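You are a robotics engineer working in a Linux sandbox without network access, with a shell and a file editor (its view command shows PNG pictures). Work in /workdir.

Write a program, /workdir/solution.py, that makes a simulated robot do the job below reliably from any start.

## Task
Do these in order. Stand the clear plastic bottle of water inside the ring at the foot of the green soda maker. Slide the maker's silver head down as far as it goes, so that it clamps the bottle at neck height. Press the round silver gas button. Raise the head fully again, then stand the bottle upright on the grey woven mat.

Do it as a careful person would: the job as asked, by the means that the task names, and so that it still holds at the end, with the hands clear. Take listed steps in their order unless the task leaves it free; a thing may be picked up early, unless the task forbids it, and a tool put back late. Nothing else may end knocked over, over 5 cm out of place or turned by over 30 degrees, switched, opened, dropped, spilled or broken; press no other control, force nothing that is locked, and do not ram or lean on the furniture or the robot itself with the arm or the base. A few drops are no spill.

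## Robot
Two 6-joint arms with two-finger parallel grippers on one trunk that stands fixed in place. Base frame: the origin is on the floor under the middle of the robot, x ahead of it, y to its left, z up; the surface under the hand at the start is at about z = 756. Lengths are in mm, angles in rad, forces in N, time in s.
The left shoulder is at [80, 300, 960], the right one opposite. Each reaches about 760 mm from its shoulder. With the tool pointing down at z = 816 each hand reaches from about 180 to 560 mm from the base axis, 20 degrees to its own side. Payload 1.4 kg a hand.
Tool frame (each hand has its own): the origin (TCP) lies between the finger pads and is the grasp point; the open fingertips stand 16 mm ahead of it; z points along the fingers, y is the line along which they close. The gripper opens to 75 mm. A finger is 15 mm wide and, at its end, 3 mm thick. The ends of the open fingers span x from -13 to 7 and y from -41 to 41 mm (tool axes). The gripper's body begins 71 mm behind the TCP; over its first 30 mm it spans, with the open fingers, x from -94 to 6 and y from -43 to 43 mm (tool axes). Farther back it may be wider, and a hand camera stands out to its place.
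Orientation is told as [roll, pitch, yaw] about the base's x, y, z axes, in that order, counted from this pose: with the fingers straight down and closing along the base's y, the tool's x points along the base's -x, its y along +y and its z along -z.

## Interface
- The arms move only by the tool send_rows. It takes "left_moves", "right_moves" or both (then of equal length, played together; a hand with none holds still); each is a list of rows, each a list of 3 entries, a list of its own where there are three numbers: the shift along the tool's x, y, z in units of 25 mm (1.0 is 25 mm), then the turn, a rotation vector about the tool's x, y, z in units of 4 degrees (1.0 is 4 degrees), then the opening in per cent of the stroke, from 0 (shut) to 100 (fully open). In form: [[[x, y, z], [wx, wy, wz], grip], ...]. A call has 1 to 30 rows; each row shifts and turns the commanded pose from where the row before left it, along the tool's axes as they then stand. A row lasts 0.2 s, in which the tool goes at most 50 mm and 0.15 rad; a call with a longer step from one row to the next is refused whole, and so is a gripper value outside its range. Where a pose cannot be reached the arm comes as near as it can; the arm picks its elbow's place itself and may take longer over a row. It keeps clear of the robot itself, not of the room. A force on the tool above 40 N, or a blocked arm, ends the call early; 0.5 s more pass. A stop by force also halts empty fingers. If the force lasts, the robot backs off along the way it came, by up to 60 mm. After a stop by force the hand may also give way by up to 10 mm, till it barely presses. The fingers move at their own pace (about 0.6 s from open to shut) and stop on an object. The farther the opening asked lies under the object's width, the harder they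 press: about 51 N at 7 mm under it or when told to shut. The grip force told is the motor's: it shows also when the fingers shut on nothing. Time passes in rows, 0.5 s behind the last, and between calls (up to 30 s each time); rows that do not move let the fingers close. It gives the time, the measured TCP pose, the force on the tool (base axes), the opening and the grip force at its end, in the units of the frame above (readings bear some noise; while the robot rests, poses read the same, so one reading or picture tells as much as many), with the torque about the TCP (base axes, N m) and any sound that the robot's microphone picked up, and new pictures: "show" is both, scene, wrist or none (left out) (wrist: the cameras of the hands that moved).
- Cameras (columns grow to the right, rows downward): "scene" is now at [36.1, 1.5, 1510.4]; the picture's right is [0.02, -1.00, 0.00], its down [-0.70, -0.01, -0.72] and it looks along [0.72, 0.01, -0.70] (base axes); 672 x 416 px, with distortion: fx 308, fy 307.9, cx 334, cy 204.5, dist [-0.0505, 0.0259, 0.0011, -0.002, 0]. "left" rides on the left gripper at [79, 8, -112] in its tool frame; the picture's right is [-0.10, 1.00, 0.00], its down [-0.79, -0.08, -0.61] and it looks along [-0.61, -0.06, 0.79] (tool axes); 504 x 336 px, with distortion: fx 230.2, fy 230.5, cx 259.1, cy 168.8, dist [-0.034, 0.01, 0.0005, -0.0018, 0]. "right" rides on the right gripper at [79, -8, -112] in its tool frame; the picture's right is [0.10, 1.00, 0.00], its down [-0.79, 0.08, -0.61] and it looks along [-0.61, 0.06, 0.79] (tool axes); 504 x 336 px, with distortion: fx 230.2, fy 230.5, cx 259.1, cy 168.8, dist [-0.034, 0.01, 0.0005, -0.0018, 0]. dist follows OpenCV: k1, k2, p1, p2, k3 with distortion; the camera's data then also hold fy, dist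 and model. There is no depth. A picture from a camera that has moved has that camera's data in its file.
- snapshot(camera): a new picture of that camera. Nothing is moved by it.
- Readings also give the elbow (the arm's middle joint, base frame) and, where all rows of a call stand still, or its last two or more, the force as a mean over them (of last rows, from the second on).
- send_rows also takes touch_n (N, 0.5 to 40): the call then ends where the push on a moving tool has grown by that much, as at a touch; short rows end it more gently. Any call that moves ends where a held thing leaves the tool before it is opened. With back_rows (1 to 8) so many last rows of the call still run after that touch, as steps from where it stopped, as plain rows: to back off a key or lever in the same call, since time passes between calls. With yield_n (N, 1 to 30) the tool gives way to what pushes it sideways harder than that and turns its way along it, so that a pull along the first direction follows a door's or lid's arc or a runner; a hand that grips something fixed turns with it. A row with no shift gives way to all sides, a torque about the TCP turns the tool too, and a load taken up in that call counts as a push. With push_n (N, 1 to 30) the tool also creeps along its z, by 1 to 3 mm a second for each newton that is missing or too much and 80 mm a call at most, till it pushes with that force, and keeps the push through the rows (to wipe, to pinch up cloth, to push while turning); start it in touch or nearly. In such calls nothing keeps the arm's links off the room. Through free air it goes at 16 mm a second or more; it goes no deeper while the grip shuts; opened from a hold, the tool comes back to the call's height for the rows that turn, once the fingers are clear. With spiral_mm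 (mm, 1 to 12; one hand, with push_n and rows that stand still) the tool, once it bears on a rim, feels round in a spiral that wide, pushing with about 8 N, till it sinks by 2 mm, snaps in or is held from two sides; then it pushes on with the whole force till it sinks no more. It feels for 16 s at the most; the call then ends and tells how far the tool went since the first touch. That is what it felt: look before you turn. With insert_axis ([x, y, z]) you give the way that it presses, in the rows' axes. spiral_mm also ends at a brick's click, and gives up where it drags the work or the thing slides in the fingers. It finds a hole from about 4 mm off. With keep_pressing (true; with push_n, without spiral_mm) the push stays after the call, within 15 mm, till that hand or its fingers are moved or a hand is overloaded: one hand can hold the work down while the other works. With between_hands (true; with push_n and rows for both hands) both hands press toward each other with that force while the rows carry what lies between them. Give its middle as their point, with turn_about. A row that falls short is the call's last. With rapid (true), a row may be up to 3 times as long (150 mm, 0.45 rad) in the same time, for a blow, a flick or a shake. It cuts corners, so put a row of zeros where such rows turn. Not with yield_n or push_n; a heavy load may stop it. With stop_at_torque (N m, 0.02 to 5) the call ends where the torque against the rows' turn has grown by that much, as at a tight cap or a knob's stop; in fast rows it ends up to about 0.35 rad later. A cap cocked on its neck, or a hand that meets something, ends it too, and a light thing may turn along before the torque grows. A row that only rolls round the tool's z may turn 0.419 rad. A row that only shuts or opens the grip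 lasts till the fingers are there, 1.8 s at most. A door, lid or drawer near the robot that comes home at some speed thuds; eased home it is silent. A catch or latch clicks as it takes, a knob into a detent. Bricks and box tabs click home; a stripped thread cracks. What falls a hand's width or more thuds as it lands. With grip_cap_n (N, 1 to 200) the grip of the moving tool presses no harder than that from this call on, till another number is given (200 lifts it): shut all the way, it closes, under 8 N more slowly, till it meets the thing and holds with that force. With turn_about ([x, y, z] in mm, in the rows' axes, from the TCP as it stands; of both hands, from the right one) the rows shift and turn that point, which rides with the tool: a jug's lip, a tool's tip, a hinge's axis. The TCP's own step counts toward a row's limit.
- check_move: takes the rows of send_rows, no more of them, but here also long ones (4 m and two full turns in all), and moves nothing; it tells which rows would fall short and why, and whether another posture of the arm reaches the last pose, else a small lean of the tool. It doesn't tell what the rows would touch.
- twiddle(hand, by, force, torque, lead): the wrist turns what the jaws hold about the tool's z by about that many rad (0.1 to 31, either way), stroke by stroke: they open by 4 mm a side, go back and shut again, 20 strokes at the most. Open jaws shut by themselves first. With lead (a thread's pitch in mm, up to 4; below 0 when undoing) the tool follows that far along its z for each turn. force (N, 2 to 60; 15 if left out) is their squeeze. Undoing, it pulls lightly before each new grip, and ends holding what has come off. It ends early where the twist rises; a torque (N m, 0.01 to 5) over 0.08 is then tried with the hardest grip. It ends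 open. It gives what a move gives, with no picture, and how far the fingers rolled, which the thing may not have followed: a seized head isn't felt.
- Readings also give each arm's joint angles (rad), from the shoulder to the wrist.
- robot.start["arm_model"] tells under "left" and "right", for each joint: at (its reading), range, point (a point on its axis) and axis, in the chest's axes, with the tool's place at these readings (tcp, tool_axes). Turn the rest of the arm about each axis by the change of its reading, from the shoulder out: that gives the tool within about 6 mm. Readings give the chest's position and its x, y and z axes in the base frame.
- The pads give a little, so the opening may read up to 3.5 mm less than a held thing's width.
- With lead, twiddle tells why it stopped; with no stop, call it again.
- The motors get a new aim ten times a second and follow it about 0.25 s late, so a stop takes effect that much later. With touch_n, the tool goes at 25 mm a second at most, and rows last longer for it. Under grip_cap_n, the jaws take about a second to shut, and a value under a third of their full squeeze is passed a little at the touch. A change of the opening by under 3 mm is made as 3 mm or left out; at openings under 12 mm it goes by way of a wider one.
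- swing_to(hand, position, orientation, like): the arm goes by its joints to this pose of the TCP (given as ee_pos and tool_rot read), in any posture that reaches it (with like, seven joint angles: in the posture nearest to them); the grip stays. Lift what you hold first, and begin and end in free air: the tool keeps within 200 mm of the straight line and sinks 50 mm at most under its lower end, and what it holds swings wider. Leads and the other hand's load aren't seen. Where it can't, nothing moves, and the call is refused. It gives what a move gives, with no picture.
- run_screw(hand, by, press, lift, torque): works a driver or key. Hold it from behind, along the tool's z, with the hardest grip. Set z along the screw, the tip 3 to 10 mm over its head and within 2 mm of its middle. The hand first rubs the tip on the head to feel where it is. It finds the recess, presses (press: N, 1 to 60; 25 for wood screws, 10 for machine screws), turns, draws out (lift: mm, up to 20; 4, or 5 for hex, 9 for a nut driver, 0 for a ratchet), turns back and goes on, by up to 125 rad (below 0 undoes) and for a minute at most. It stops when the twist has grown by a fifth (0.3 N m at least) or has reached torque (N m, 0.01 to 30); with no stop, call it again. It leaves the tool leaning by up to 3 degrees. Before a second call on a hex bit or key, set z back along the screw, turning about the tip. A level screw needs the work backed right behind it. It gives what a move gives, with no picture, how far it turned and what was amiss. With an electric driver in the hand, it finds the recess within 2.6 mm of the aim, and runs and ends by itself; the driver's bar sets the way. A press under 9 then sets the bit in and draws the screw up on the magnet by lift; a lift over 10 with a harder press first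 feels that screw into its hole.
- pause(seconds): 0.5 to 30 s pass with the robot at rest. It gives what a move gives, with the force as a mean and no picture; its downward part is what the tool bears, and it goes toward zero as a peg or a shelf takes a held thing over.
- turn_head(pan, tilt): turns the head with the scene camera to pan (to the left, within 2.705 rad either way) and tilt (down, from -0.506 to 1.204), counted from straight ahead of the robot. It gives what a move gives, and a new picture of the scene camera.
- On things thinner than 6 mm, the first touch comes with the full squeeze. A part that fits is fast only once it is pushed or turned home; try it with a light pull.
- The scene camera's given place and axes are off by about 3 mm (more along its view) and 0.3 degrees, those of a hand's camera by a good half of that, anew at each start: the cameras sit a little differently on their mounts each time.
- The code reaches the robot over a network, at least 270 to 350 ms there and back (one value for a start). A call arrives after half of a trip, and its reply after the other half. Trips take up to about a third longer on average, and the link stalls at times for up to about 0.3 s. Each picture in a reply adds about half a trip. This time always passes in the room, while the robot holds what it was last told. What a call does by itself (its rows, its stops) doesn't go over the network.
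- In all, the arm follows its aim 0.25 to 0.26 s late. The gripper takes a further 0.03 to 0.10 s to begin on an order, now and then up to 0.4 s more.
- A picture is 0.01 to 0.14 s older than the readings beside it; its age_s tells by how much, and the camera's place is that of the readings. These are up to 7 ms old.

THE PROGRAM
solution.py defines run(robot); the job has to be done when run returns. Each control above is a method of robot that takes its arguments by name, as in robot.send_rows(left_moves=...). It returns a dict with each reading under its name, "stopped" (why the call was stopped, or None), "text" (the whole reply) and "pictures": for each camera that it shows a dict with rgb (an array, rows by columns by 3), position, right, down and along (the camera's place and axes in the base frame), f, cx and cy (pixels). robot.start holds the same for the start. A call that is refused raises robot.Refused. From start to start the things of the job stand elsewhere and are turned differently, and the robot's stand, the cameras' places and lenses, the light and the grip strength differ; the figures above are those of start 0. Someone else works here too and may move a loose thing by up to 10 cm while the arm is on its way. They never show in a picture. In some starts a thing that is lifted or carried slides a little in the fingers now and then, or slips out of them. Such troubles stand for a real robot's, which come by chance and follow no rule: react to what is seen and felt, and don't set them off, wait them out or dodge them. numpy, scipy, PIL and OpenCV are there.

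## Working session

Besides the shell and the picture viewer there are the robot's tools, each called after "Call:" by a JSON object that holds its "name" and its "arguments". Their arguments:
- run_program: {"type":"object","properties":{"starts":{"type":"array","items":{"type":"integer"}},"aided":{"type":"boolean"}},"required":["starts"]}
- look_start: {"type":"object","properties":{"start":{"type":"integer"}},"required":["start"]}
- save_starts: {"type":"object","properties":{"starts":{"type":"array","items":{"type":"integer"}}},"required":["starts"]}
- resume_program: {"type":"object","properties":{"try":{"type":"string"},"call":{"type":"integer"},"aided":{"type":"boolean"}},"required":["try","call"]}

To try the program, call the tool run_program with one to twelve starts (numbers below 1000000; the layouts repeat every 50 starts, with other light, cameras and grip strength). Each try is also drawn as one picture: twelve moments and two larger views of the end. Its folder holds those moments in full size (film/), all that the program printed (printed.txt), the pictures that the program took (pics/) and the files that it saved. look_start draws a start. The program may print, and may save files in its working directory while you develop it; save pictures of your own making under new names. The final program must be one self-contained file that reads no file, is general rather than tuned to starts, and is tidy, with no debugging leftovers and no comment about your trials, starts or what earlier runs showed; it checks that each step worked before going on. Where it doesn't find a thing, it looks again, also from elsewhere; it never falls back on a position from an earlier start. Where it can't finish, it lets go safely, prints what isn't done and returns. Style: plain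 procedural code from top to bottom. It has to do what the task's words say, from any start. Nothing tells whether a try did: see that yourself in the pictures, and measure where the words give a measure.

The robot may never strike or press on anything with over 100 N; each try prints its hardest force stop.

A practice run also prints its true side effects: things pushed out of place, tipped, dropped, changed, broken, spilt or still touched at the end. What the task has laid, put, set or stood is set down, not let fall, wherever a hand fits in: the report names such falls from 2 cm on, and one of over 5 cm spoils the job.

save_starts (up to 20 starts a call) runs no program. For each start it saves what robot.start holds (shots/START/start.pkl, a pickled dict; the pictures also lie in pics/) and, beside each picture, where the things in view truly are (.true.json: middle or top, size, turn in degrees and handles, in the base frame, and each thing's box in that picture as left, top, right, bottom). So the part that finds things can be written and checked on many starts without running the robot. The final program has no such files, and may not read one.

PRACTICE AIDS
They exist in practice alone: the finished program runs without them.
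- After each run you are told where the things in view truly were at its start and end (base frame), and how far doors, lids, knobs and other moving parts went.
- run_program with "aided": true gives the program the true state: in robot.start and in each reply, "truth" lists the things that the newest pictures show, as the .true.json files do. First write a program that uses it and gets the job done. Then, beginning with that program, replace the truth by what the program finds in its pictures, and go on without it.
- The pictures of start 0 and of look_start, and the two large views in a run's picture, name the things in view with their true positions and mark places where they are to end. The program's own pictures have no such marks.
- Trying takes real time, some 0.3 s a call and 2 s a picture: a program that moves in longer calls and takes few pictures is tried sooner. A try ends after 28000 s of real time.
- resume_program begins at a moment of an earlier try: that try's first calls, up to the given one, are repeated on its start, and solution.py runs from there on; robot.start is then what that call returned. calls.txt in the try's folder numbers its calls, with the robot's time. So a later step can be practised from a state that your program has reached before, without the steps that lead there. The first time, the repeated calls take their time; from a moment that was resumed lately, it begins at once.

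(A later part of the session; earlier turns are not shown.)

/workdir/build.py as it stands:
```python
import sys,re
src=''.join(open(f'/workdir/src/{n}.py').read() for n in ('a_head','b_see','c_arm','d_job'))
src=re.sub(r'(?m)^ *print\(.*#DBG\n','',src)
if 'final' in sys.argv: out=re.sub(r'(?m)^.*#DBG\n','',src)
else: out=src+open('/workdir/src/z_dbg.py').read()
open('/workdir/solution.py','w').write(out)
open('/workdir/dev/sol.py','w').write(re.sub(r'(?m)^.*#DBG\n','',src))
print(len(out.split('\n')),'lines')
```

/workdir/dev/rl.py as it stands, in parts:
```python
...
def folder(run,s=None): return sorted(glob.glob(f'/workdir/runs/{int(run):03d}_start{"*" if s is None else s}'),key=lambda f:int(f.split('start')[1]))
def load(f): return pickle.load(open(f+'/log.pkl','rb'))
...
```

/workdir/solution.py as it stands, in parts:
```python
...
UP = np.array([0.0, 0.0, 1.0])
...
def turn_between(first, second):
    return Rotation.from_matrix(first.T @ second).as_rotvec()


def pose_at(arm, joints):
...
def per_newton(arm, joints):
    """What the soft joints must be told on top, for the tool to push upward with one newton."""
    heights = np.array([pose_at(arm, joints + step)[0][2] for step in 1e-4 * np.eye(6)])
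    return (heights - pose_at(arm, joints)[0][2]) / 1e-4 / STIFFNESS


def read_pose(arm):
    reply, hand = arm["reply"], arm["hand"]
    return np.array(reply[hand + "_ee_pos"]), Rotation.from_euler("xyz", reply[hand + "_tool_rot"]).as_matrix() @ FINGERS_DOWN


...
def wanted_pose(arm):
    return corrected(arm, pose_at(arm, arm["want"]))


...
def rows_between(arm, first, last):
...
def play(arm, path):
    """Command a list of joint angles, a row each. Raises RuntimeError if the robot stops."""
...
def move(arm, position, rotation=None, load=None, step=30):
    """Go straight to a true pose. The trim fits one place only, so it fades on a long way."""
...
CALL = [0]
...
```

```bash
cd /workdir; head -c 29000 src/d_job.py
```

```text
# ---------------------------------------------------------------- keeping track of things and hands

def on_maker(maker, x, y, z):
    return maker["seat"] + turn_by(UP * maker["yaw"]) @ [x, y, z]


def from_foot(maker, point):
    """The level way from the core of the maker's foot to a point."""
    x, y, _ = (point - maker["seat"]) @ turn_by(UP * maker["yaw"])
    middle, length, width, radius = FOOT[:4]
    core = on_maker(maker, np.clip(x, middle - length + radius, middle + length - radius), np.clip(y, radius - width, width - radius), 0)
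    return (point - core) * [1, 1, 0]


def standing_at(maker, point):
    """The point on the maker's foot or on the table under a point."""
    return np.r_[point[:2], SEAT if np.linalg.norm(from_foot(maker, point)) < FOOT[3] else TABLE]


def snapshot(robot, camera="scene"):
    return robot.snapshot(camera=camera)["pictures"][camera]


def look_toward(robot, point):
    return robot.turn_head(pan=float(np.arctan2(point[1], point[0])), tilt=0.95)["pictures"]["scene"]


def look_round(robot, find):
    """Turn the head about till find returns something for its picture."""
    for pan, tilt in ((0, 0.9), (0.6, 0.9), (-0.6, 0.9), (0.3, 0.7), (-0.3, 0.7), (0.3, 1.1), (-0.3, 1.1)):
        found = find(robot.turn_head(pan=pan, tilt=tilt)["pictures"]["scene"])
        if found is not None:
            return found
    return None


def track_maker(picture, world):
    """Bring the maker's place and its head's drop up to date."""
    drop = head_drop(picture, world["maker"]) - world["drop bias"]
    known = dict(world["maker"], drop=np.clip(drop, 0, HEAD_TRAVEL))
    maker, score = fit_maker(picture, edge_field(picture), known, 5)
    maker = maker if score > 0.3 else find_maker(picture, known["drop"])
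    note("maker", None, maker=maker, score=score, drop=drop)  #DBG
    if maker is None:
        raise RuntimeError("the soda maker is not in sight")
    world["maker"] = maker
    return maker


def track_bottle(picture, world):
    """Bring the standing bottle's place up to date."""
    field, maker = edge_field(picture), world["maker"]
    foot, _, score = fit_bottle(picture, field, standing_at(maker, world["bottle"]), 10)
    foot = foot if score > 0.33 else find_bottle(picture)
    note("bottle", None, foot=foot, score=score)  #DBG
    if foot is None:
        raise RuntimeError("the bottle is not in sight")
    if standing_at(maker, foot)[2] != foot[2]:
        foot = fit_bottle(picture, field, standing_at(maker, foot), 12)[0]
    world["bottle"] = foot
    return foot


def hand_view(arm, picture):
    """The hand's picture with its camera put where it is held to truly be."""
    axes = {name: arm["turn"] @ picture[name] for name in ("right", "down", "along")}
    return dict(picture, **axes, position=true_pose(arm)[0] + arm["turn"] @ (picture["position"] - read_pose(arm)[0]))


def fit_hand(arm, picture, maker, foot, blur, reach, angle, samples):
    """The arm with the correction under which its picture best shows these things, and the fit's score."""
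    view = hand_view(arm, picture)
    outlines = [] if maker is None else [maker_outline(view["position"], maker, step=5)]
    outlines += [] if foot is None else [bottle_outline(view["position"], foot, step=2)]
    shift, rotation, score = fit_outline(view, edge_field(picture, blur, 9), np.vstack(outlines),
                                         true_pose(arm)[0], [reach] * 3 + [angle] * 3, samples)
    return dict(arm, shift=arm["shift"] - shift @ rotation, turn=rotation.T @ arm["turn"]), score


def sight(arm, picture, maker, foot=None):
    """Correct the hand's true place from how its camera sees the maker and the standing bottle.
    A first sighting searches widely. The bottle has the last word on the shift. Tells whether it worked."""
    trial = arm
    for search in [(2.0, 18, 0.07, 60000)] * (not arm["sighted"]) + [(1.0, 7, 0.03, 15000), (0.8, 2.5, 0.01, 3000)]:
        trial, score = fit_hand(trial, picture, maker, foot, *search)
    bottle_score = 0  #DBG
    if foot is not None:
        by_bottle, bottle_score = fit_hand(trial, picture, None, foot, 0.8, 3, 0, 2000)
        trial = by_bottle if bottle_score > 0.17 else trial
    arm["sighted"] = score > (0.24 if foot is None else 0.19)
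    note("sight", trial, score=score, bscore=bottle_score, maker=maker, foot=foot)  #DBG
    if arm["sighted"]:
        arm.update(shift=trial["shift"], turn=trial["turn"])
    return arm["sighted"]


def home_in(arm, position, rotation, within, maker, foot=None):
    """Go to a pose and sight the hand there, again while that changes its place by much."""
    for _ in range(3):
        move(arm, position, rotation, step=20)
        before = arm["shift"]
        if sight(arm, snapshot(arm["robot"], arm["hand"]), maker, foot) and np.linalg.norm(arm["shift"] - before) < within:
            return
    raise RuntimeError("the hand's camera can't confirm where the hand is")


def crowding(maker, point, azimuth):
    """Zero where a level hand at the point is well clear of the maker's head and column."""
    x, y, _ = ((point - np.outer(np.arange(0, 300, 30), heading(azimuth)) - maker["seat"]) @ turn_by(UP * maker["yaw"])).T
    return max(0, 125 - np.hypot(x - np.clip(x, 0, COLUMN[0]), y).min()) / 10


def best_approach(arm, maker, point, dip, back, load=0.0, roll=0.0, leeway=25, lower=0, beside=False):
    """The cost, azimuth and dip of the easiest way to a point from a stand-off behind it.
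    The hand best comes in slantwise from its own side of the maker."""
    options = []
    for off in np.arange(-leeway, leeway + 1, 5):
        azimuth = maker["yaw"] + arm["side"] * (45 + off) * DEG
        for extra in sorted(range(-lower, 21, 2), key=abs):
            rotation = aim(azimuth, dip + extra * DEG, roll * arm["side"])
            reach = strain(arm, point, rotation, load) + strain(arm, point - back * heading(azimuth), rotation)
            cost = abs(off) / 25 + abs(extra) / 5 + reach + (crowding(maker, point, azimuth) if beside else 0)
            options.append((cost, azimuth, dip + extra * DEG))
            if cost - reach > min(options)[0] or reach < 0.01:
                break
    return min(options)


def best_arm(arms, plan):
    """The arm whose plan, a cost first, is cheapest, and the rest of that plan. One at work is preferred."""
    (cost, *rest), arm = min(((plan(arm), arm) for arm in arms), key=lambda both: both[0][0] + 2 * both[1]["parked"])
    note("plan", arm, cost=cost, rest=[np.round(r / DEG) if np.ndim(r) == 0 else r.round() for r in rest])  #DBG
    if cost > 20:
        raise RuntimeError("out of both arms' reach")
    return arm, *rest


def face_maker(arms, arm, maker):
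    """Give a hand its first sighting, well clear of the maker's head."""
    if not arm["sighted"]:
        point = on_maker(maker, 0, 0, HEAD[5] + 15)
        _, azimuth, dip = best_approach(arm, maker, point, 10 * DEG, 130)
        position, rotation = point - 130 * heading(azimuth), aim(azimuth, dip)
        travel(arms, arm, position, rotation)
        home_in(arm, position, rotation, 20, maker)


# ---------------------------------------------------------------- handling the bottle

def holds_bottle(arm):
    return arm["hold"] is not None and 36 < arm["reply"][arm["hand"] + "_width"] < 50


def held_bottle(arm):
    """The held bottle's foot and axis, from the hand's place and how it sits in the fingers."""
    position, rotation = true_pose(arm)
    return position + rotation @ arm["hold"]["foot"], rotation @ aim(0, arm["hold"]["dip"])[2]


def holding_pose(arm, foot, azimuth, under_head=False):
    """The hand's pose that puts the held bottle's foot at a point. Under the maker's head
    the neck leans back toward the hand, so that the fingers stay clear."""
    lean = max(0, LEAN + arm["hold"]["dip"] / 2) * under_head
    rotation = aim(azimuth, arm["hold"]["dip"] - lean)
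    return foot + UP * BOTTLE[0][1] * np.sin(lean) - rotation @ arm["hold"]["foot"], rotation


def plan_taking(arm, maker, foot):
    needs = dict(leeway=35) if foot[2] == SEAT else dict(leeway=45, beside=True)
    return best_approach(arm, maker, foot + UP * NECK, -4 * DEG, 110 if foot[2] == SEAT else 70, BOTTLE_WEIGHT, **needs)


def take_bottle(robot, arms, arm, world):
    """Close the fingers on the neck of the standing bottle and lift it a little. Returns the hand's azimuth."""
    face_maker(arms, arm, world["maker"])
    maker, foot = world["maker"], track_bottle(snapshot(robot), world)
    in_maker = foot[2] == SEAT
    _, azimuth, dip = plan_taking(arm, maker, foot)
    rotation = aim(azimuth, dip)
    neck = foot + UP * NECK - GRIP_AHEAD * heading(azimuth)
    stand_off = neck - (110 if in_maker else 70) * heading(azimuth)
    travel(arms, arm, stand_off, rotation)
    set_grip(arm, 100)
    for position, within, seen in ((stand_off, 14, None if in_maker else foot), (neck - 22 * heading(azimuth), 8, foot)):
        if np.linalg.norm(track_bottle(snapshot(robot), world) - foot) > 10:
            raise RuntimeError("the bottle has been moved")
        home_in(arm, position, rotation, within, maker, seen)
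    move(arm, neck, rotation, step=8)
    settle(arm, 2.5)
    position, rotation = true_pose(arm)
    arm["hold"] = dict(foot=(foot - position) @ rotation * [1, 0, 1], dip=-np.arcsin(rotation[2, 2]))
    set_grip(arm, 0)
    note("taken", arm, shot=True)  #DBG
    if not holds_bottle(arm):
        raise RuntimeError("the fingers missed the bottle's neck")
    move(arm, *holding_pose(arm, foot + UP * HOVER, azimuth, in_maker), BOTTLE_WEIGHT, 5)
    settle(arm, 3)
    check_hold(arm, snapshot(robot, arm["hand"]))
    return azimuth


def check_hold(arm, picture):
    """See in the hand's picture that the bottle is still in the fingers, and note how far it has slid."""
    view, (foot, axis) = hand_view(arm, picture), held_bottle(arm)
    outline = bottle_outline(view["position"], foot, axis, step=3)
    shift, rotation, score = fit_outline(view, edge_field(picture, 0.8, 9), outline, foot + NECK * axis, [2, 2, 5, 0.03, 0.03, 0])
    note("hold", arm, slid=shift, turned=turn_between(np.eye(3), rotation) / DEG, score=score, shot=True)  #DBG
    if not holds_bottle(arm):
        raise RuntimeError("the bottle has left the fingers")
    if score > 0.2 and shift[2] < -2.5:
        arm["hold"]["foot"] = arm["hold"]["foot"] + shift[2] * axis @ true_pose(arm)[1]


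def carry(arm, maker, goal, azimuth):
    """Carry the bottle low over the table to a point, round the maker's foot."""
    position, rotation = wanted_pose(arm)
    start = position + rotation @ arm["hold"]["foot"]
    start_azimuth = np.arctan2(rotation[1, 2], rotation[0, 2])
    count = int(max(np.linalg.norm(goal - start) / 14, abs(azimuth - start_azimuth) / 0.06)) + 2
    poses = []
    for share in np.linspace(0, 1, count + 1)[1:]:
        foot = np.r_[(start + (goal - start) * share)[:2], goal[2]]
        away = from_foot(maker, foot)
        foot = foot + away * max(0, FOOT_BERTH / np.linalg.norm(away) - 1)
        poses.append(holding_pose(arm, foot, start_azimuth + (azimuth - start_azimuth) * share))
    follow(arm, poses, trim=np.zeros(6))


def hover_before_ring(arm, maker, azimuth, distance, z=SEAT, under_head=True):
    foot = np.r_[(maker["seat"] - distance * heading(azimuth))[:2], z + HOVER]
    move(arm, *holding_pose(arm, foot, azimuth, under_head), BOTTLE_WEIGHT, 10)


def lift_out(arm, maker, azimuth):
    """Take the held bottle off the maker's foot and down to the table's level beside it."""
    for distance in (45, 140):
        settle(arm, 3)
        hover_before_ring(arm, maker, azimuth, distance)
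    hover_before_ring(arm, maker, azimuth, 140, TABLE, False)


def touch_down(arm, spot, azimuth, under_head=False):
    """Lower the held bottle onto a spot and hand its weight over."""
    pose = holding_pose(arm, spot, azimuth, under_head)
    move(arm, *pose, step=5)
    move(arm, *pose, load=0.0)


def let_go(arm, distance):
    """Slacken the arm, open the fingers and draw back. Opening can shift the robot's command, so it is set anew."""
    resting = joints_for(arm, *read_pose(arm))
    play(arm, [resting] * 2)
    start_from(arm, resting)
    set_grip(arm, 100)
    arm["hold"] = None
    back_off(arm, distance)
    swing(arm, arm["want"])


def ring_error(robot, arm, world, z=None):
    """Where the head camera sees the held bottle's foot: from the ring's middle, and from where it was held to be."""
    picture, (foot, axis) = snapshot(robot), held_bottle(arm)
    field = edge_field(picture)
    maker, score = fit_maker(picture, field, world["maker"], 3)
    seen, seen_axis, bottle_score = fit_bottle(picture, field, np.r_[foot[:2], z or foot[2]], 8, 0.02, axis, 195)
    note("ring", arm, maker=maker, score=score, seen=seen, axis=seen_axis, held=(foot, axis), bscore=bottle_score)  #DBG
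    if score < 0.25 or bottle_score < 0.25:
        raise RuntimeError("the bottle or the ring is not where it should be")
    world["maker"] = maker
    return (seen - maker["seat"]) * [1, 1, 0], (seen - foot) * [1, 1, 0]


def hover_over(robot, arm, world, offset, azimuth, within):
    """Bring the bottle's foot over a point near the ring's middle, by what the head camera sees."""
    for _ in range(4):
        move(arm, *holding_pose(arm, world["maker"]["seat"] + offset + UP * HOVER, azimuth, True), BOTTLE_WEIGHT, 10)
        settle(arm, min(within, 3))
        error, surprise = ring_error(robot, arm, world)
        arm["hold"]["foot"] = arm["hold"]["foot"] + surprise @ true_pose(arm)[1]
        if np.linalg.norm(error - offset) < within:
            return


def recover(arm, world):
    """After trouble: set down the bottle if it is still held, and draw the hand back and up."""
    if arm["parked"] or "maker" not in world:
        return
    maker, rotation = world["maker"], wanted_pose(arm)[1]
    azimuth = np.arctan2(rotation[1, 2], rotation[0, 2])
    if arm["hold"] is not None:
        world["bottle"] = held_bottle(arm)[0]
        if holds_bottle(arm):
            if np.linalg.norm(from_foot(maker, world["bottle"])) < FOOT_BERTH - 15:
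                move(arm, *holding_pose(arm, np.r_[world["bottle"][:2], SEAT + HOVER], azimuth, True), BOTTLE_WEIGHT, 5)
                lift_out(arm, maker, azimuth)
            world["bottle"] = standing_at(maker, held_bottle(arm)[0])
            touch_down(arm, world["bottle"], azimuth)
        let_go(arm, 40)
    back_off(arm, 80)
    position = wanted_pose(arm)[0]
    move(arm, np.r_[position[:2], max(position[2], SAFE_HEIGHT)])
    park(arm)
    arm["sighted"] = False


# ---------------------------------------------------------------- the job's steps

def survey(robot, arms, world):
    for arm in arms:
        park(arm)
    maker = look_round(robot, lambda picture: find_maker(picture, 0))
    if maker is None:
        raise RuntimeError("the soda maker is nowhere in sight")
    foot = look_round(robot, find_bottle)
    if foot is None:
        raise RuntimeError("the bottle is nowhere in sight")
    picture = look_toward(robot, (maker["seat"] + foot) / 2)
    world.update({"maker": maker, "bottle": foot, "drop bias": head_drop(picture, maker)})


def bottle_into_ring(robot, arms, world):
    picture = snapshot(robot)
    maker, foot = track_maker(picture, world), track_bottle(picture, world)
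    arm = best_arm(arms, lambda arm: [plan_taking(arm, maker, foot)[0] + plan_taking(arm, maker, maker["seat"])[0]])[0]
    azimuth = take_bottle(robot, arms, arm, world)

    if world["bottle"][2] != SEAT:
        maker = track_maker(snapshot(robot), world)
        pitch = arm["hold"]["dip"] / 2 - LEAN
        azimuth = best_approach(arm, maker, maker["seat"] + UP * (NECK + HOVER), pitch, 140, BOTTLE_WEIGHT, leeway=35)[1]
        carry(arm, maker, np.r_[(maker["seat"] - 140 * heading(azimuth))[:2], TABLE + HOVER], azimuth)
        for distance in (140, 60):
            hover_before_ring(arm, world["maker"], azimuth, distance)
            picture = snapshot(robot, arm["hand"])
            sight(arm, picture, world["maker"])
            check_hold(arm, picture)
            hover_over(robot, arm, world, -distance * heading(azimuth), azimuth, 10)
    offset = np.zeros(3)
    for _ in range(3):
        hover_over(robot, arm, world, offset, azimuth, 2)
        touch_down(arm, world["maker"]["seat"] + offset, azimuth, True)
        error = ring_error(robot, arm, world, SEAT)[0]
        if np.linalg.norm(error) < 4.5:
            break
        offset = np.clip(offset - 0.6 * error, -6, 6)
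    let_go(arm, 110)

    picture = snapshot(robot)
    maker = track_maker(picture, world)
    foot, axis, score = fit_bottle(picture, edge_field(picture), maker["seat"], 6, 0.04)
    note("seated", arm, foot=foot, axis=axis, score=score, maker=maker)  #DBG
    world["bottle"] = foot
    if score < 0.25 or np.linalg.norm(foot - maker["seat"]) > 8 or axis[2] < np.cos(2.6 * DEG):
        raise RuntimeError("the bottle doesn't stand within the ring")


def lower_head(robot, arms, world):
    maker = track_maker(snapshot(robot), world)
    top = on_maker(maker, 10, 0, HEAD[5] - maker["drop"] + TIP_BELOW_TCP)
    arm, azimuth, dip = best_arm(arms, lambda arm: best_approach(arm, maker, top, 12 * DEG, 60))
    face_maker(arms, arm, maker)
    above = np.r_[top[:2], SEAT + HEAD[5] + 40]
    travel(arms, arm, above, aim(azimuth, dip))
    set_grip(arm, 0)
    move(arm, top, step=10)
    push(arm, -1, HEAD_TRAVEL - maker["drop"] - 15, 11)
    move(arm, above)
    back_off(arm, 110)
    if track_maker(snapshot(robot), world)["drop"] < HEAD_TRAVEL - 6:
        raise RuntimeError("the head is not all the way down")


def plan_press(arm, maker):
    button = on_maker(maker, BUTTON[0] - 15, 0, BUTTON[5] + TIP_BELOW_TCP + 15)
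    return best_approach(arm, maker, button, 12 * DEG, 90, leeway=45, lower=10)


def press_button(robot, arms, world):
    maker = track_maker(snapshot(robot), world)
    arm, azimuth, dip = best_arm(arms, lambda arm: plan_press(arm, maker))
    rotation = aim(azimuth, dip)
    button = on_maker(maker, BUTTON[0], 0, BUTTON[5] + TIP_BELOW_TCP) - 16 * heading(azimuth)
    stand_off = button + UP * 20 - 90 * heading(azimuth)
    face_maker(arms, arm, maker)
    travel(arms, arm, stand_off, rotation)
    set_grip(arm, 0)
    home_in(arm, stand_off, rotation, 12, maker)
    move(arm, button + UP * 20, rotation, step=15)
    move(arm, button, step=6)
    settle(arm, 4)
    clicked = push(arm, -1, 25, 8)
    move(arm, button + UP * 25)
    back_off(arm, 200 if np.cos(azimuth - maker["yaw"]) < 0.9 else 120)
    if not clicked:
        raise RuntimeError("the gas button didn't click")


def raise_head(robot, arms, world):
    """The open jaws, one above the other, fork the head's side next to the bottle's neck."""
    maker = track_maker(snapshot(robot), world)
    height = (HEAD[4] + HEAD[5]) / 2 - maker["drop"]
    arm, azimuth, dip = best_arm(arms, lambda arm: best_approach(arm, maker, on_maker(maker, 30, 0, height), -3 * DEG, 110, roll=np.pi / 2))
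    rotation = aim(azimuth, dip, arm["side"] * np.pi / 2)
    fork = on_maker(maker, 0, 0, height) + 42 * heading(azimuth - arm["side"] * np.pi / 2) + 4 * heading(azimuth)
    face_maker(arms, arm, maker)
    travel(arms, arm, fork - 110 * heading(azimuth), rotation)
    set_grip(arm, 100)
    home_in(arm, fork - 110 * heading(azimuth), rotation, 14, maker)
    home_in(arm, fork - 65 * heading(azimuth), rotation, 8, maker)
    move(arm, fork, rotation, step=10)
    settle(arm, 3)
    move(arm, fork + UP * 15, step=6)
    push(arm, 1, maker["drop"] - 12, 15)
    back_off(arm, 120)
    if track_maker(snapshot(robot), world)["drop"] > 5:
        raise RuntimeError("the head is not all the way up")


def plan_setting(arm, maker, mat):
    """The cost, azimuth and place of the best spot for this arm: near the mat's middle, and clear of the trunk."""
    spots, depths = mat
    options = [(np.inf, 0.0, spots[0])]
    for spot, depth in zip(spots[::37], depths[::37]):
        neck = spot + UP * (NECK + HOVER)
        radial = np.arctan2(*(spot - arm["shoulder"])[1::-1])
        cost = max(0, 120 - depth) / 12 + np.linalg.norm(spot - spots.mean(0)) / 40
        for azimuth in radial + arm["side"] * np.array([0, 15, 30]) * DEG if spot[0] > 245 and cost < min(options)[0] else ():
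            options.append((cost + crowding(maker, neck, azimuth) + strain(arm, neck, aim(azimuth, -4 * DEG), BOTTLE_WEIGHT), azimuth, spot))
    return min(options)


def bottle_onto_mat(robot, arms, world):
    mat = look_round(robot, find_mat)
    if mat is None:
        raise RuntimeError("the mat is nowhere in sight")
    picture = look_toward(robot, (mat[0].mean(0) + world["maker"]["seat"]) / 2)
    maker, foot, mat = track_maker(picture, world), track_bottle(picture, world), find_mat(picture) or mat
    arm = best_arm(arms, lambda arm: [plan_taking(arm, maker, foot)[0] + plan_setting(arm, maker, mat)[0]])[0]
    azimuth = take_bottle(robot, arms, arm, world)
    if world["bottle"][2] == SEAT:
        lift_out(arm, maker, azimuth)
    check_hold(arm, snapshot(robot, arm["hand"]))

    _, azimuth, spot = plan_setting(arm, maker, mat)
    note("spot", arm, spot=spot, azimuth=azimuth / DEG)  #DBG
    carry(arm, maker, spot + UP * HOVER, azimuth)
    check_hold(arm, snapshot(robot, arm["hand"]))
    settle(arm, 3)
    touch_down(arm, spot, azimuth)
    note("down", arm, shot=True)  #DBG
    let_go(arm, 60)
    world["bottle"] = spot
    upright = fit_hand(arm, snapshot(robot, arm["hand"]), None, spot, 0.8, 5, 0.02, 6000)[1]
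    back_off(arm, 30)
    move(arm, np.r_[wanted_pose(arm)[0][:2], SAFE_HEIGHT])
    park(arm)

    picture = look_toward(robot, spot)
    around = spot + 62 * np.array([[heading(np.arctan2(spot[1], spot[0]) + a) for a in np.linspace(1.6, 4.7, 20)]])
    note("mat", arm, upright=upright, woven=values_at(picture, woven(picture), around).mean(), fit=fit_bottle(picture, edge_field(picture), spot, 12))  #DBG
    if upright < 0.12 or values_at(picture, woven(picture), around).mean() < 0.6:
        raise RuntimeError("the bottle doesn't stand on the mat")


def run(robot):
    arms = [new_arm(robot, "right", 1), new_arm(robot, "left", -1)]
    world = {}
    steps = [(survey, "find the soda maker and the bottle"),
             (bottle_into_ring, "stand the bottle in the ring"),
             (lower_head, "slide the head down"),
             (press_button, "press the gas button"),
             (raise_head, "raise the head"),
             (bottle_onto_mat, "stand the bottle on the mat")]
    for number, (step, name) in enumerate(steps):
        for _ in range(4):
            try:
                note("step", None, name=name)  #DBG
                step(robot, arms, world)
                break
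            except (RuntimeError, robot.Refused) as trouble:
                print(f"Trouble, trying to {name}: {trouble}")
                note("trouble", None, text=str(trouble))  #DBG
                for arm in arms:
                    try:
                        recover(arm, world)
                    except (RuntimeError, robot.Refused) as trouble:
                        print(f"Trouble, drawing the {arm['hand']} hand back: {trouble}")
        else:
            print("Not done:", "; ".join(name for _, name in steps[number:]))
            return
    print("Done: the water is fizzed and the bottle stands on the mat.")
```

```bash
cd /workdir; cat src/z_dbg.py; cat dev/rl.py; ls runs; ls runs/014_start3; cat runs/014_start3/printed.txt; python dev/rl.py 14 3 push,step,trouble,maker
```

```text
import pickle, copy, time, traceback
LOG = []
CALL = [0]
ROBOT = []


def note(tag, arm, shot=False, **more):
    if shot:
        ROBOT[0].snapshot(camera="scene")
    state = arm and {k: copy.deepcopy(v) for k, v in arm.items() if k not in ("robot", "reply")}
    LOG.append(("note", CALL[0], tag, state, copy.deepcopy(more)))


class Spy:
    def __init__(self, robot):
        self.r, self.start, self.Refused = robot, robot.start, robot.Refused
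        self.keep("start", {}, robot.start)

    def keep(self, name, args, reply):
        slim = dict(reply, pictures={k: {a: b for a, b in v.items() if a != "rgb"} for k, v in (reply.get("pictures") or {}).items()})
        LOG.append(("call", CALL[0], name, args, slim))

    def __getattr__(self, name):
        def call(**args):
            CALL[0] += 1
            t0, c0 = time.time(), time.process_time()
            reply = getattr(self.r, name)(**args)
            self.keep(name, args, dict(reply, wall=(t0, time.time(), c0)))
            return reply
        return call


real_run = run


def run(robot):
    ROBOT.append(Spy(robot))
    try:
        real_run(ROBOT[0])
    finally:
        pickle.dump(LOG, open("log.pkl", "wb"))
import pickle,sys,glob,json,cv2,numpy as np
import sol
from sol import DEG,UP
np.set_printoptions(precision=1,suppress=True,linewidth=220)
def folder(run,s=None): return sorted(glob.glob(f'/workdir/runs/{int(run):03d}_start{"*" if s is None else s}'),key=lambda f:int(f.split('start')[1]))
def load(f): return pickle.load(open(f+'/log.pkl','rb'))
def pictures(f,L,cam):
    """call number -> picture with rgb"""
    fs=sorted(glob.glob(f'{f}/pics/*_{cam}.png')); cs=[e for e in L if e[0]=='call' and cam in e[4]['pictures']]
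    return {e[1]:(e[4]['pictures'][cam],p) for e,p in zip(cs,fs)}
def pic(P,k):
    k=max(i for i in P if i<=k); c,p=P[k]; return dict(c,rgb=cv2.imread(p)[...,::-1].copy())
def walk(L):
    T={}; r={}
    for e in L:
        if e[0]=='call':
            if 'left_ee_pos' in e[4] or 'right_ee_pos' in e[4]: r={**r,**e[4]}
            if e[4]['pictures']:
                for t in e[4].get('truth') or []: T[t['name']]=t
        yield e,r,T
def fmt(v):
    if isinstance(v,dict) and 'seat' in v: return f"{v['seat'][:2]}/{v['yaw']/DEG:.1f}/{v['drop']:.0f}"
    if isinstance(v,tuple): return '('+' '.join(fmt(x) for x in v)+')'
    if isinstance(v,np.ndarray): return str(v) if abs(np.linalg.norm(v)-1)>1e-3 else 'ax'+str(v[:2]/DEG)
    if isinstance(v,(float,np.floating)): return f'{v:.2f}'
    return str(v)[:90]
def show(f,tags=None,lo=0,hi=9999):
    for e,r,T in walk(load(f)):
        if e[0]!='note' or not lo<=e[1]<=hi or (tags and e[2] not in tags) or (not tags and e[2]=='play'): continue
        _,k,tag,a,more=e; o=[k,f"{r['time_s']:.0f}s",tag]
        if a:
            a=dict(a,reply=r); p,R=sol.read_pose(a); wp,wR=sol.pose_at(a,a['want']); h=a['hand']
            o+=[h[0].upper(),(p+a['shift']).round()]
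            if tag=='play': o+=['dp',p-wp,'dR',sol.turn_between(wR,R)/DEG,f"ld{a['load']:.1f}",'F',r[h+'_ft_force'],'w',r[h+'_width'],(r['stopped'] or '')[:40]]
            if tag=='sight': o+=['sh',a['shift'].round(),'tn',sol.turn_between(np.eye(3),a['turn'])/DEG]
        o+=[f'{n}={fmt(v)}' for n,v in more.items() if not(tag=='sight' and n in('maker','foot'))]
        b=T.get('soda bottle'); s=T.get('soda maker bottle seat')
        if tag in('ring','seated','taken','hold','bottle','mat') and b and s: o+=['|TRUE b-s',np.array(b['centre'])[:2]-s['top'][:2],'tilt',b['tilt'],'z',b['foot_top_z'][0]]
        if tag=='maker' and s: o+=['|TRUE',s['top'],s['yaw']+90,T.get('soda maker head',{}).get('now')]
        print(*o)
if __name__=='__main__':
    a=sys.argv; show(folder(a[1],a[2])[0],a[3].split(',') if len(a)>3 and a[3]!='-' else None,*map(int,a[4:]))
002_start1
005_start0
006_start0
007_start0
008_start0
009_start0
010_start0
011_start0
012_start1
012_start11
012_start17
012_start2
012_start29
012_start3
012_start32
012_start36
012_start42
012_start45
012_start8
012_start9
013_start0
014_start0
014_start3
calls.txt
film
film.png
log.pkl
pics
printed.txt
solution.py
Trouble, trying to raise the head: stopped in row 10 (right hand): the arm was blocked (hand on something outside); the commanded pose is now the measured one
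Trouble, trying to raise the head: stopped in row 12 (right hand): the arm was blocked (hand on something outside); the commanded pose is now the measured one
Done: the water is fizzed and the bottle stands on the mat.
0 0s step name=find the soda maker and the bottle
9 17s step name=stand the bottle in the ring
10 17s maker maker=[568.1 -19. ]/0.1/0 score=0.50 drop=0.07 |TRUE [562.0, -20.0, 777.0] 0.0 0.8
29 44s maker maker=[567.8 -19.2]/0.2/0 score=0.50 drop=0.22 |TRUE [562.0, -20.0, 777.0] 0.0 0.8
61 90s maker maker=[567.8 -19. ]/0.1/0 score=0.50 drop=0.05 |TRUE [562.0, -20.0, 777.0] 0.0 0.7
61 90s step name=slide the head down
62 90s maker maker=[567.9 -18.9]/0.1/0 score=0.50 drop=0.15 |TRUE [562.0, -20.0, 777.0] 0.0 0.7
67 103s push R [ 580.  -17. 1124.] force=11 gone=-7.91 clicked=False
68 106s push R [ 577.  -20. 1124.] force=15 gone=-8.41 clicked=False
69 110s push R [ 580.  -17. 1124.] force=19 gone=-8.01 clicked=False
70 114s push R [ 576.  -21. 1078.] force=23 gone=38.29 clicked=True
74 120s maker maker=[568.1 -19.4]/0.4/57 score=0.52 drop=57.06 |TRUE [562.0, -20.0, 777.0] 0.0 58.0
74 120s step name=press the gas button
75 120s maker maker=[567.9 -19.4]/0.4/57 score=0.52 drop=56.80 |TRUE [562.0, -20.0, 777.0] 0.0 58.0
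85 138s push R [ 678.  -27. 1163.] force=8 gone=0.35 clicked=True
88 145s step name=raise the head
89 145s maker maker=[568.  -19.4]/0.4/57 score=0.52 drop=56.63 |TRUE [562.0, -20.0, 777.0] 0.0 58.0
100 167s push R [ 600.  -46. 1047.] force=15 gone=4.39 clicked=False
101 171s push R [ 601.  -46. 1046.] force=19 gone=3.79 clicked=False
102 175s push R [ 601.  -46. 1048.] force=23 gone=5.19 clicked=False
103 179s push R [ 601.  -46. 1048.] force=27 gone=5.29 clicked=False
104 182s trouble text=stopped in row 10 (right hand): the arm was blocked (hand on something outside); the comma
108 191s step name=raise the head
109 191s maker maker=[566.9 -19.4]/0.5/44 score=0.51 drop=43.76 |TRUE [561.0, -20.0, 777.0] 0.0 44.5
122 218s push R [ 600.  -46. 1060.] force=15 gone=4.80 clicked=False
123 221s push R [ 600.  -47. 1061.] force=19 gone=5.10 clicked=False
124 225s push R [ 600.  -47. 1061.] force=23 gone=5.20 clicked=False
125 230s push R [ 600.  -47. 1066.] force=27 gone=10.50 clicked=False
126 233s trouble text=stopped in row 12 (right hand): the arm was blocked (hand on something outside); the comma
130 242s step name=raise the head
131 242s maker maker=[566.8 -19.4]/0.5/30 score=0.51 drop=30.14 |TRUE [560.0, -20.0, 777.0] 0.0 30.7
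144 269s push R [ 601.  -46. 1073.] force=15 gone=4.33 clicked=False
145 272s push R [ 601.  -46. 1074.] force=19 gone=5.03 clicked=False
146 276s push R [ 601.  -47. 1074.] force=23 gone=5.03 clicked=False
147 281s push R [ 600.  -46. 1083.] force=27 gone=13.93 clicked=False
148 285s push R [ 599.  -46. 1092.] force=27 gone=22.73 clicked=False
149 290s push R [ 601.  -47. 1104.] force=27 gone=34.43 clicked=True
152 294s maker maker=[566.1 -18.9]/0.0/0 score=0.50 drop=-0.69 |TRUE [560.0, -20.0, 777.0] 0.0 0.0
152 294s step name=stand the bottle on the mat
154 298s maker maker=[565.3 -19.3]/0.1/0 score=0.48 drop=-0.39 |TRUE [560.0, -20.0, 777.0] 0.0 0.0
```

```bash
cd /workdir; python dev/rl.py 14 3 play 98 105;  python dev/rl.py 14 3 play 121 127; python dev/rl.py 14 3 play 143 151; python dev/rl.py 14 0 push,step; sed -n 100,106p runs/014_start3/calls.txt | cut -c1-400; python - <<'E'
import sys; sys.path.insert(0,'dev')
import rl
L=rl.load(rl.folder(14,3)[0])
for e in L:
    if e[0]=='call' and e[1] in (103,104,126):
        print(e[1],e[4]['text']); print(len(e[3]['right_moves']))
E
```

```text
98 162s play R [ 601.  -46. 1029.] dp [ 0.6 -0.2  1.8] dR [-0.2 -0.1  0. ] ld0.0 F [1.1, -0.4, 1.6] w 74.9 
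99 164s play R [ 601.  -45. 1037.] dp [ 0.1  0.5 -5.6] dR [ 0.4 -0.1  0.2] ld0.0 F [-1.0, -0.6, -2.1] w 74.9 
100 167s play R [ 600.  -46. 1047.] dp [-0.4  0.   4.4] dR [-1.5 -0.  -0.5] ld0.0 F [-0.2, -0.6, -2.6] w 74.9 
101 171s play R [ 601.  -46. 1046.] dp [-0.  -0.4 -0.6] dR [-1.1 -0.1 -0.1] ld0.0 F [-0.3, -0.7, -3.2] w 74.9 
102 175s play R [ 601.  -46. 1048.] dp [0.3 0.2 1.4] dR [-1.   0.1 -0.1] ld0.0 F [1.1, -0.5, -3.3] w 74.9 
103 179s play R [ 601.  -46. 1048.] dp [0.4 0.2 0.1] dR [-0.8  0.1 -0. ] ld0.0 F [1.0, -0.2, -3.1] w 74.9 
104 182s play R [ 599.  -46. 1056.] dp [-1.7 -0.1  8.2] dR [ 0.1 -0.4  0.7] ld0.0 F [-7.8, -1.2, -0.8] w 74.9 stopped in row 10 (right hand): the arm 
105 184s play R [ 545. -101. 1057.] dp [3.  1.2 0.4] dR [-2.6 -0.2 -1.5] ld0.0 F [6.3, 1.6, -3.3] w 74.9 
121 214s play R [ 601.  -46. 1051.] dp [ 1.3  0.1 -4.4] dR [ 0.4 -0.1  0.4] ld0.0 F [0.5, 0.5, -3.1] w 74.9 
122 218s play R [ 600.  -46. 1060.] dp [ 0.2 -0.4  4.8] dR [-1.  -0.2 -0.2] ld0.0 F [-0.1, -0.3, -2.0] w 74.9 
123 221s play R [ 600.  -47. 1061.] dp [ 0.5 -0.6  0.3] dR [-0.8 -0.3 -0. ] ld0.0 F [-1.0, -0.4, -1.0] w 74.9 
124 225s play R [ 600.  -47. 1061.] dp [ 0.4 -0.5  0.1] dR [-0.8 -0.2 -0. ] ld0.0 F [-0.6, 0.1, -2.1] w 74.9 
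125 230s play R [ 600.  -47. 1066.] dp [ 0.5 -1.2  5.3] dR [-1.5  0.2 -0.2] ld0.0 F [-4.4, -0.3, -1.6] w 74.9 
126 233s play R [ 600.  -47. 1070.] dp [ 0.6 -0.6  4.4] dR [0.2 0.2 0.5] ld0.0 F [-4.8, -1.1, -0.3] w 74.9 stopped in row 12 (right hand): the arm 
127 235s play R [ 542. -103. 1075.] dp [-2.4  0.9  4.7] dR [-2.9 -0.1 -1.3] ld0.0 F [5.2, 1.2, -1.6] w 74.9 
143 265s play R [ 601.  -45. 1067.] dp [ 1.3  0.7 -2.3] dR [ 0.3 -0.   0.2] ld0.0 F [-1.4, 0.4, -2.8] w 74.9 
144 269s play R [ 601.  -46. 1073.] dp [1.5 0.  4.3] dR [-0.8 -0.1 -0.5] ld0.0 F [-2.3, -1.2, 0.0] w 74.9 
145 272s play R [ 601.  -46. 1074.] dp [1.3 0.2 0.7] dR [-0.8 -0.1 -0.2] ld0.0 F [1.7, 0.0, -3.1] w 74.9 
146 276s play R [ 601.  -47. 1074.] dp [ 1.7 -0.7  0. ] dR [-0.6 -0.2 -0.2] ld0.0 F [-1.1, -0.9, -2.5] w 74.9 
147 281s play R [ 600.  -46. 1083.] dp [ 0.4 -0.5  8.9] dR [-1.9  0.2 -0.5] ld0.0 F [4.5, 1.1, 0.1] w 74.9 
148 285s play R [ 599.  -46. 1092.] dp [-0.6 -0.4  8.8] dR [-2.4  0.1 -0.8] ld0.0 F [0.9, -1.0, -3.8] w 74.9 
149 290s play R [ 601.  -47. 1104.] dp [ 1.3 -0.8 11.7] dR [-2.1  0.1 -1. ] ld0.0 F [-0.5, 0.0, -4.1] w 74.9 
150 291s play R [ 601.  -45. 1092.] dp [1.5 0.8 3.5] dR [-0.4 -0.2 -0.5] ld0.0 F [-2.4, -0.7, 2.3] w 74.9 
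151 294s play R [ 518. -130. 1087.] dp [ 2.7  1.1 -1.1] dR [ 0.5 -0.   0.1] ld0.0 F [6.5, 1.3, -2.2] w 74.9 
0 0s step name=find the soda maker and the bottle
9 18s step name=stand the bottle in the ring
66 100s step name=slide the head down
76 119s push R [ 531.  -70. 1119.] force=11 gone=-3.16 clicked=False
77 122s push R [ 531.  -71. 1119.] force=15 gone=-3.06 clicked=False
78 126s push R [ 525.  -72. 1080.] force=19 gone=36.34 clicked=True
82 132s step name=press the gas button
91 148s push R [ 626.  -81. 1164.] force=8 gone=-0.27 clicked=True
94 155s step name=raise the head
105 176s push R [ 554.  -99. 1047.] force=15 gone=4.63 clicked=False
106 180s push R [ 554.  -98. 1047.] force=19 gone=4.83 clicked=False
107 184s push R [ 554.  -97. 1048.] force=23 gone=5.93 clicked=False
108 189s push R [ 553.  -98. 1078.] force=27 gone=35.63 clicked=True
111 193s step name=stand the bottle on the mat
100 167.0 s send_rows
101 170.7 s send_rows
102 174.8 s send_rows
103 179.2 s send_rows
104 182.0 s send_rows
105 184.3 s send_rows
106 185.9 s send_rows
103 time_s: 179.2
left_ee_pos: [327.1, 575.9, 1302.9]
left_tool_rot: [2.885, -1.552, -2.079]
left_ft_force: [0.0, -1.2, -1.0]
left_torque: [0.0, 0.02, 0.02]
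left_width: 74.9
left_grasp_force: 0.1
left_joint angles: [-0.799, -0.351, 0.0, 1.599, 0.302, 1.578, -0.005]
left_elbow: [10.9, 248.9, 1208.0]
right_ee_pos: [582.6, -44.9, 1054.7]
right_tool_rot: [1.671, -0.046, -0.757]
right_ft_force: [1.0, -0.2, -3.1]
right_torque: [0.01, -0.04, -0.01]
right_width: 74.9
right_grasp_force: 0.1
right_joint angles: [0.232, 0.618, 0.0, 1.801, -0.969, 0.99, 1.592]
right_elbow: [228.0, -260.2, 1175.1]
right joints allow a turn about the tool's z of: [0.349, -3.491]
chest position: [0.1, 0.2, 959.9]
chest axes: [[1.0, 0.0, 0.0], [0.0, 1.0, 0.0], [0.0, 0.0, 1.0]]
head pan, tilt: [-0.234, 0.949]
18
104 time_s: 182.0
left_ee_pos: [327.0, 575.9, 1302.9]
left_tool_rot: [2.866, -1.552, -2.06]
left_ft_force: [-0.3, -0.9, -0.5]
left_torque: [0.04, 0.02, 0.05]
left_width: 74.9
left_grasp_force: 0.1
left_joint angles: [-0.798, -0.351, 0.0, 1.6, 0.302, 1.58, -0.005]
left_elbow: [10.9, 248.9, 1208.0]
right_ee_pos: [580.5, -45.2, 1062.9]
right_tool_rot: [1.656, -0.033, -0.764]
right_ft_force: [-7.8, -1.2, -0.8]
right_torque: [0.17, -0.07, 0.03]
right_width: 74.9
right_grasp_force: 0.1
right_joint angles: [0.234, 0.583, 0.0, 1.806, -0.92, 0.998, 1.592]
right_elbow: [221.0, -261.9, 1180.1]
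right joints allow a turn about the tool's z of: [0.349, -3.491]
chest position: [0.2, 0.2, 959.9]
chest axes: [[1.0, -0.0001, -0.0002], [0.0001, 1.0, 0.0], [0.0002, 0.0, 1.0]]
head pan, tilt: [-0.234, 0.949]
stops so far: 1
stopped in row 10 (right hand): the arm was blocked (hand on something outside); the commanded pose is now the measured one
20
126 time_s: 233.1
left_ee_pos: [327.1, 575.8, 1303.0]
left_tool_rot: [2.88, -1.55, -2.074]
left_ft_force: [0.5, 0.6, -0.3]
left_torque: [0.03, -0.03, 0.01]
left_width: 74.9
left_grasp_force: 0.1
left_joint angles: [-0.798, -0.351, 0.0, 1.599, 0.302, 1.578, -0.005]
left_elbow: [10.9, 248.9, 1208.0]
right_ee_pos: [582.2, -46.5, 1077.7]
right_tool_rot: [1.653, -0.035, -0.751]
right_ft_force: [-4.8, -1.1, -0.3]
right_torque: [0.04, 0.05, 0.01]
right_width: 74.9
right_grasp_force: 0.1
right_joint angles: [0.227, 0.562, 0.0, 1.768, -0.86, 0.977, 1.592]
right_elbow: [215.8, -264.1, 1183.0]
right joints allow a turn about the tool's z of: [0.349, -3.491]
chest position: [0.1, 0.2, 959.9]
chest axes: [[1.0, -0.0002, -0.0001], [0.0002, 1.0, 0.0], [0.0001, 0.0, 1.0]]
head pan, tilt: [-0.234, 0.949]
stops so far: 2
stopped in row 12 (right hand): the arm was blocked (hand on something outside); the commanded pose is now the measured one
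18
```

View /workdir/runs/014_start3/film.png

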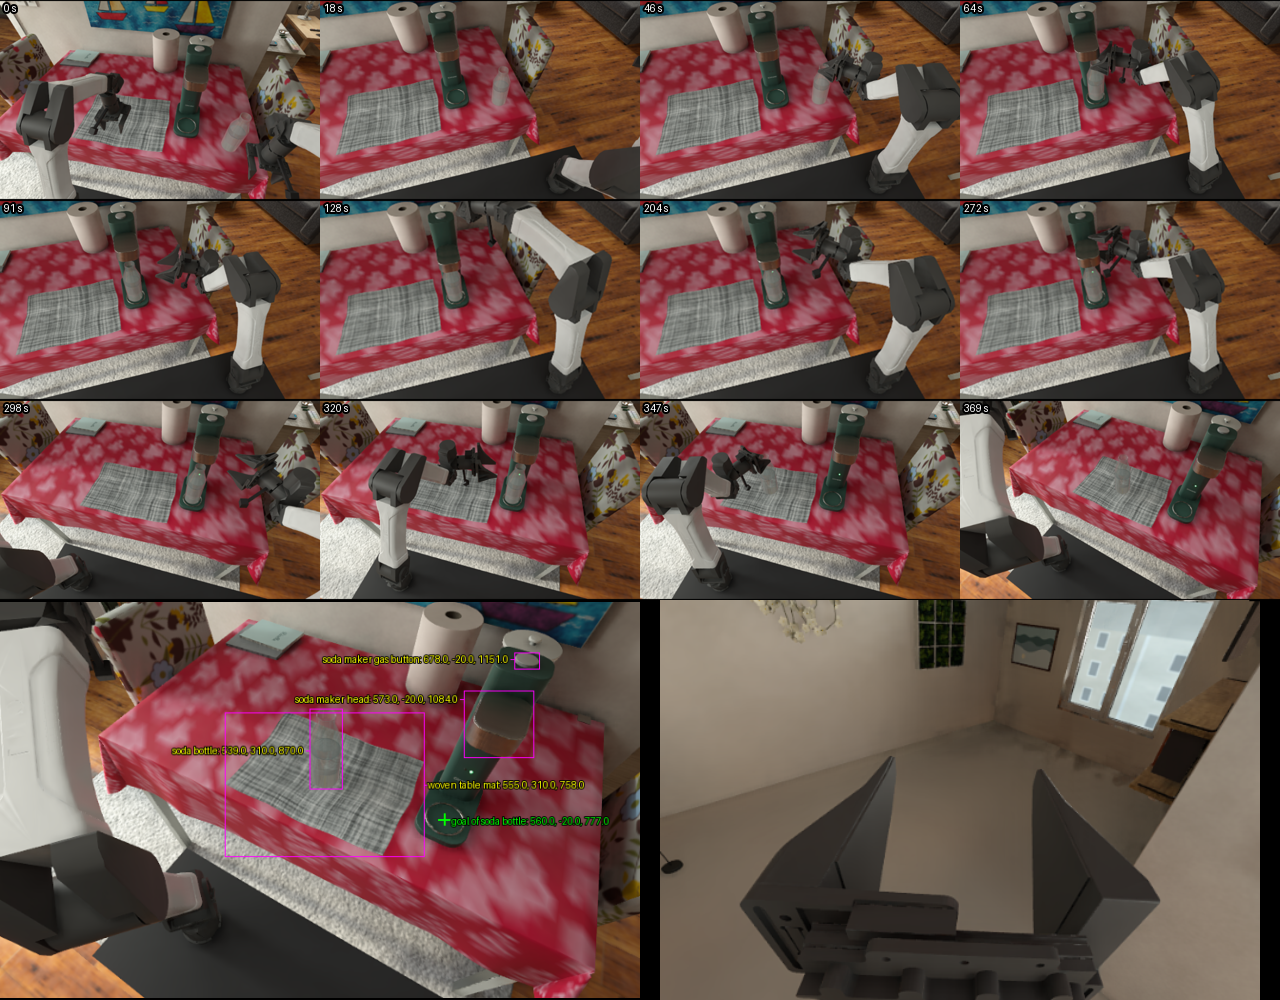

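```bash
cd /workdir; cat > dev/exp.py <<'E'
"""exp.py RUN START CALL body.py : builds solution.py that restores the arm's state at CALL and runs body(robot, arm, world)"""
import sys,pickle,base64,subprocess
sys.path.insert(0,'/workdir/dev')
subprocess.run(['python','/workdir/build.py'])
import rl
run,start,call,body=sys.argv[1:5]
L=rl.load(rl.folder(run,start)[0]); arms={}; world={'drop bias':0.0}
for e in L:
    if e[0]=='note' and e[1]<=int(call):
        if e[3] and e[2]=='play': arms[e[3]['hand']]=e[3]; last=e[3]['hand']
        if e[2]=='maker': world['maker']=e[4]['maker']
        if e[2] in('bottle','seated'): world['bottle']=e[4]['foot']
src=open('/workdir/solution.py').read()
src+=f'''
import base64
STATE=pickle.loads(base64.b64decode({base64.b64encode(pickle.dumps((arms,last,world)))!r}))
'''+open(body).read()+'''
def real_run(robot):
    arms,last,world=STATE
    for a in arms.values(): a.update(robot=robot,reply=robot.start)
    body(robot,[arms['right'],arms['left']],arms[last],world)
'''
open('/workdir/solution.py','w').write(src)
E
cat > dev/b1.py <<'E'
def body(robot,arms,arm,world):
    np.set_printoptions(precision=2,suppress=True,linewidth=200)
    position,rotation=wanted_pose(arm)
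    move(arm,position-UP*32,step=8)
    want=arm['want'].copy(); pn=per_newton(arm,want)
    print('joints',want,'per N',pn*1000,'mm/N',np.linalg.norm(pose_at(arm,want-pn)[0]-pose_at(arm,want)[0]))
    for F,step,dwell in ((15,4,20),(19,4,18),(23,4,16),(27,4,12),(31,4,10),(35,4,8),(31,2,1),(35,4,1),(39,4,0)):
        ramp=np.linspace(2.5,F,int(F/step)+2)
        loads=-np.r_[ramp[1:],[F]*dwell,ramp[-2::-1]]
        path=want+np.outer(loads,pn)
        n=[len(rows_between(arm,a,b)) for a,b in zip([arm['sent'],*path],path)]
        t=arm['reply']['time_s']; told=want-F*pn
        try: play(arm,path); s='ok'
        except RuntimeError as e: s=str(e)[:70]
        print(F,step,dwell,'rows up',sum(n[:len(ramp)-1]),'all',sum(n),'lag',round(np.linalg.norm(pose_at(arm,told)[0]-pose_at(arm,want)[0])),'rot',round(np.linalg.norm(turn_between(pose_at(arm,told)[1],pose_at(arm,want)[1])),2),'dq',told-want,'t',round(arm['reply']['time_s']-t,1),s,read_pose(arm)[0])
E
python dev/exp.py 14 3 99 dev/b1.py
```

```text
1069 lines
```

Call:
{"name": "resume_program", "arguments": {"try": "014_start3", "call": 99, "aided": true}}

```text
start 3: the program ran to its end; ended at 207 s after 10 calls; force stops 0; side effects: soda head is still touched; picture: runs/015_start3/film.png
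truly, at the start (base frame, mm): soda bottle middle [501.0, -236.0, 869.0], turned -40.0 degrees; soda maker bottle seat top [562.0, -20.0, 777.0], turned -90.0 degrees; soda maker head middle [575.0, -20.0, 1084.0], slid to 0.8 (shut 0.0, open 58.0); soda maker gas button middle [680.0, -20.0, 1151.0], slid to -0.0 (shut 0.0, open 3.0); woven table mat middle [555.0, 310.0, 758.0], its own corners [[715.0, 552.0, 758.0], [384.0, 538.0, 760.0], [401.0, 77.0, 758.0], [732.0, 91.0, 759.0]], 100% lying open; soda maker middle [615.0, -20.0, 952.0], turned -90.0 degrees
truly, at the end (base frame, mm): soda bottle middle [563.0, -21.0, 889.0], turned -17.0 degrees; soda maker bottle seat top [560.0, -20.0, 777.0], turned -89.0 degrees; soda maker head middle [573.0, -20.0, 1026.0], slid to 58.0 (shut 0.0, open 58.0); soda maker gas button middle [678.0, -19.0, 1151.0], slid to -0.0 (shut 0.0, open 3.0); woven table mat middle [555.0, 310.0, 758.0], its own corners [[715.0, 552.0, 758.0], [384.0, 538.0, 760.0], [401.0, 77.0, 758.0], [732.0, 91.0, 759.0]], 100% lying open; soda maker middle [613.0, -19.0, 952.0], turned -89.0 degrees
truly, parts that move: soda maker head slides from 0 (shut) to 58 (open) mm: 0.8 at the start, 0.7 to 58 on the way, 58 at the end; soda maker gas button slides from 0 (shut) to 3 (open) mm: -0 at the start, -0 to 3 on the way, -0 at the end
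joints [ 0.23  0.69  1.84 -1.06  0.58  1.58] per N [  0.    -6.83  -4.73 -17.09  -1.2    3.94] mm/N 8.920963897254463
15 4 20 rows up 4 all 28 lag 133 rot 0.4 dq [ 0.    0.1   0.07  0.26  0.02 -0.06] t 6.5 ok [ 582.1  -46.4 1022.1]
19 4 18 rows up 5 all 28 lag 167 rot 0.51 dq [ 0.    0.13  0.09  0.32  0.02 -0.07] t 6.5 ok [ 581.9  -45.5 1022.4]
23 4 16 rows up 6 all 28 lag 201 rot 0.61 dq [ 0.    0.16  0.11  0.39  0.03 -0.09] t 6.6 ok [ 581.6  -45.1 1021.9]
27 4 12 rows up 7 all 26 lag 234 rot 0.72 dq [ 0.    0.18  0.13  0.46  0.03 -0.11] t 6.1 ok [ 581.8  -45.5 1022.1]
31 4 10 rows up 8 all 26 lag 266 rot 0.83 dq [ 0.    0.21  0.15  0.53  0.04 -0.12] t 2.8 stopped in row 10 (right hand): the arm was blocked (hand on something [ 576.1  -46.3 1026. ]
35 4 8 rows up 10 all 27 lag 298 rot 0.93 dq [ 0.    0.24  0.17  0.6   0.04 -0.14] t 2.9 stopped in row 10 (right hand): the arm was blocked (hand on something [ 574.   -46.3 1021.3]
31 2 1 rows up 16 all 33 lag 266 rot 0.83 dq [ 0.    0.21  0.15  0.53  0.04 -0.12] t 4.1 stopped in row 17 (right hand): the arm was blocked (hand on something [ 573.2  -46.2 1021.4]
35 4 1 rows up 10 all 20 lag 298 rot 0.93 dq [ 0.    0.24  0.17  0.6   0.04 -0.14] t 2.9 stopped in row 11 (right hand): the arm was blocked (hand on something [ 571.7  -46.3 1021.1]
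39 4 0 rows up 11 all 21 lag 328 rot 1.04 dq [ 0.    0.27  0.18  0.67  0.05 -0.15] t 2.8 stopped in row 10 (right hand): the arm was blocked (hand on something [ 569.9  -47.1 1020.9]
```

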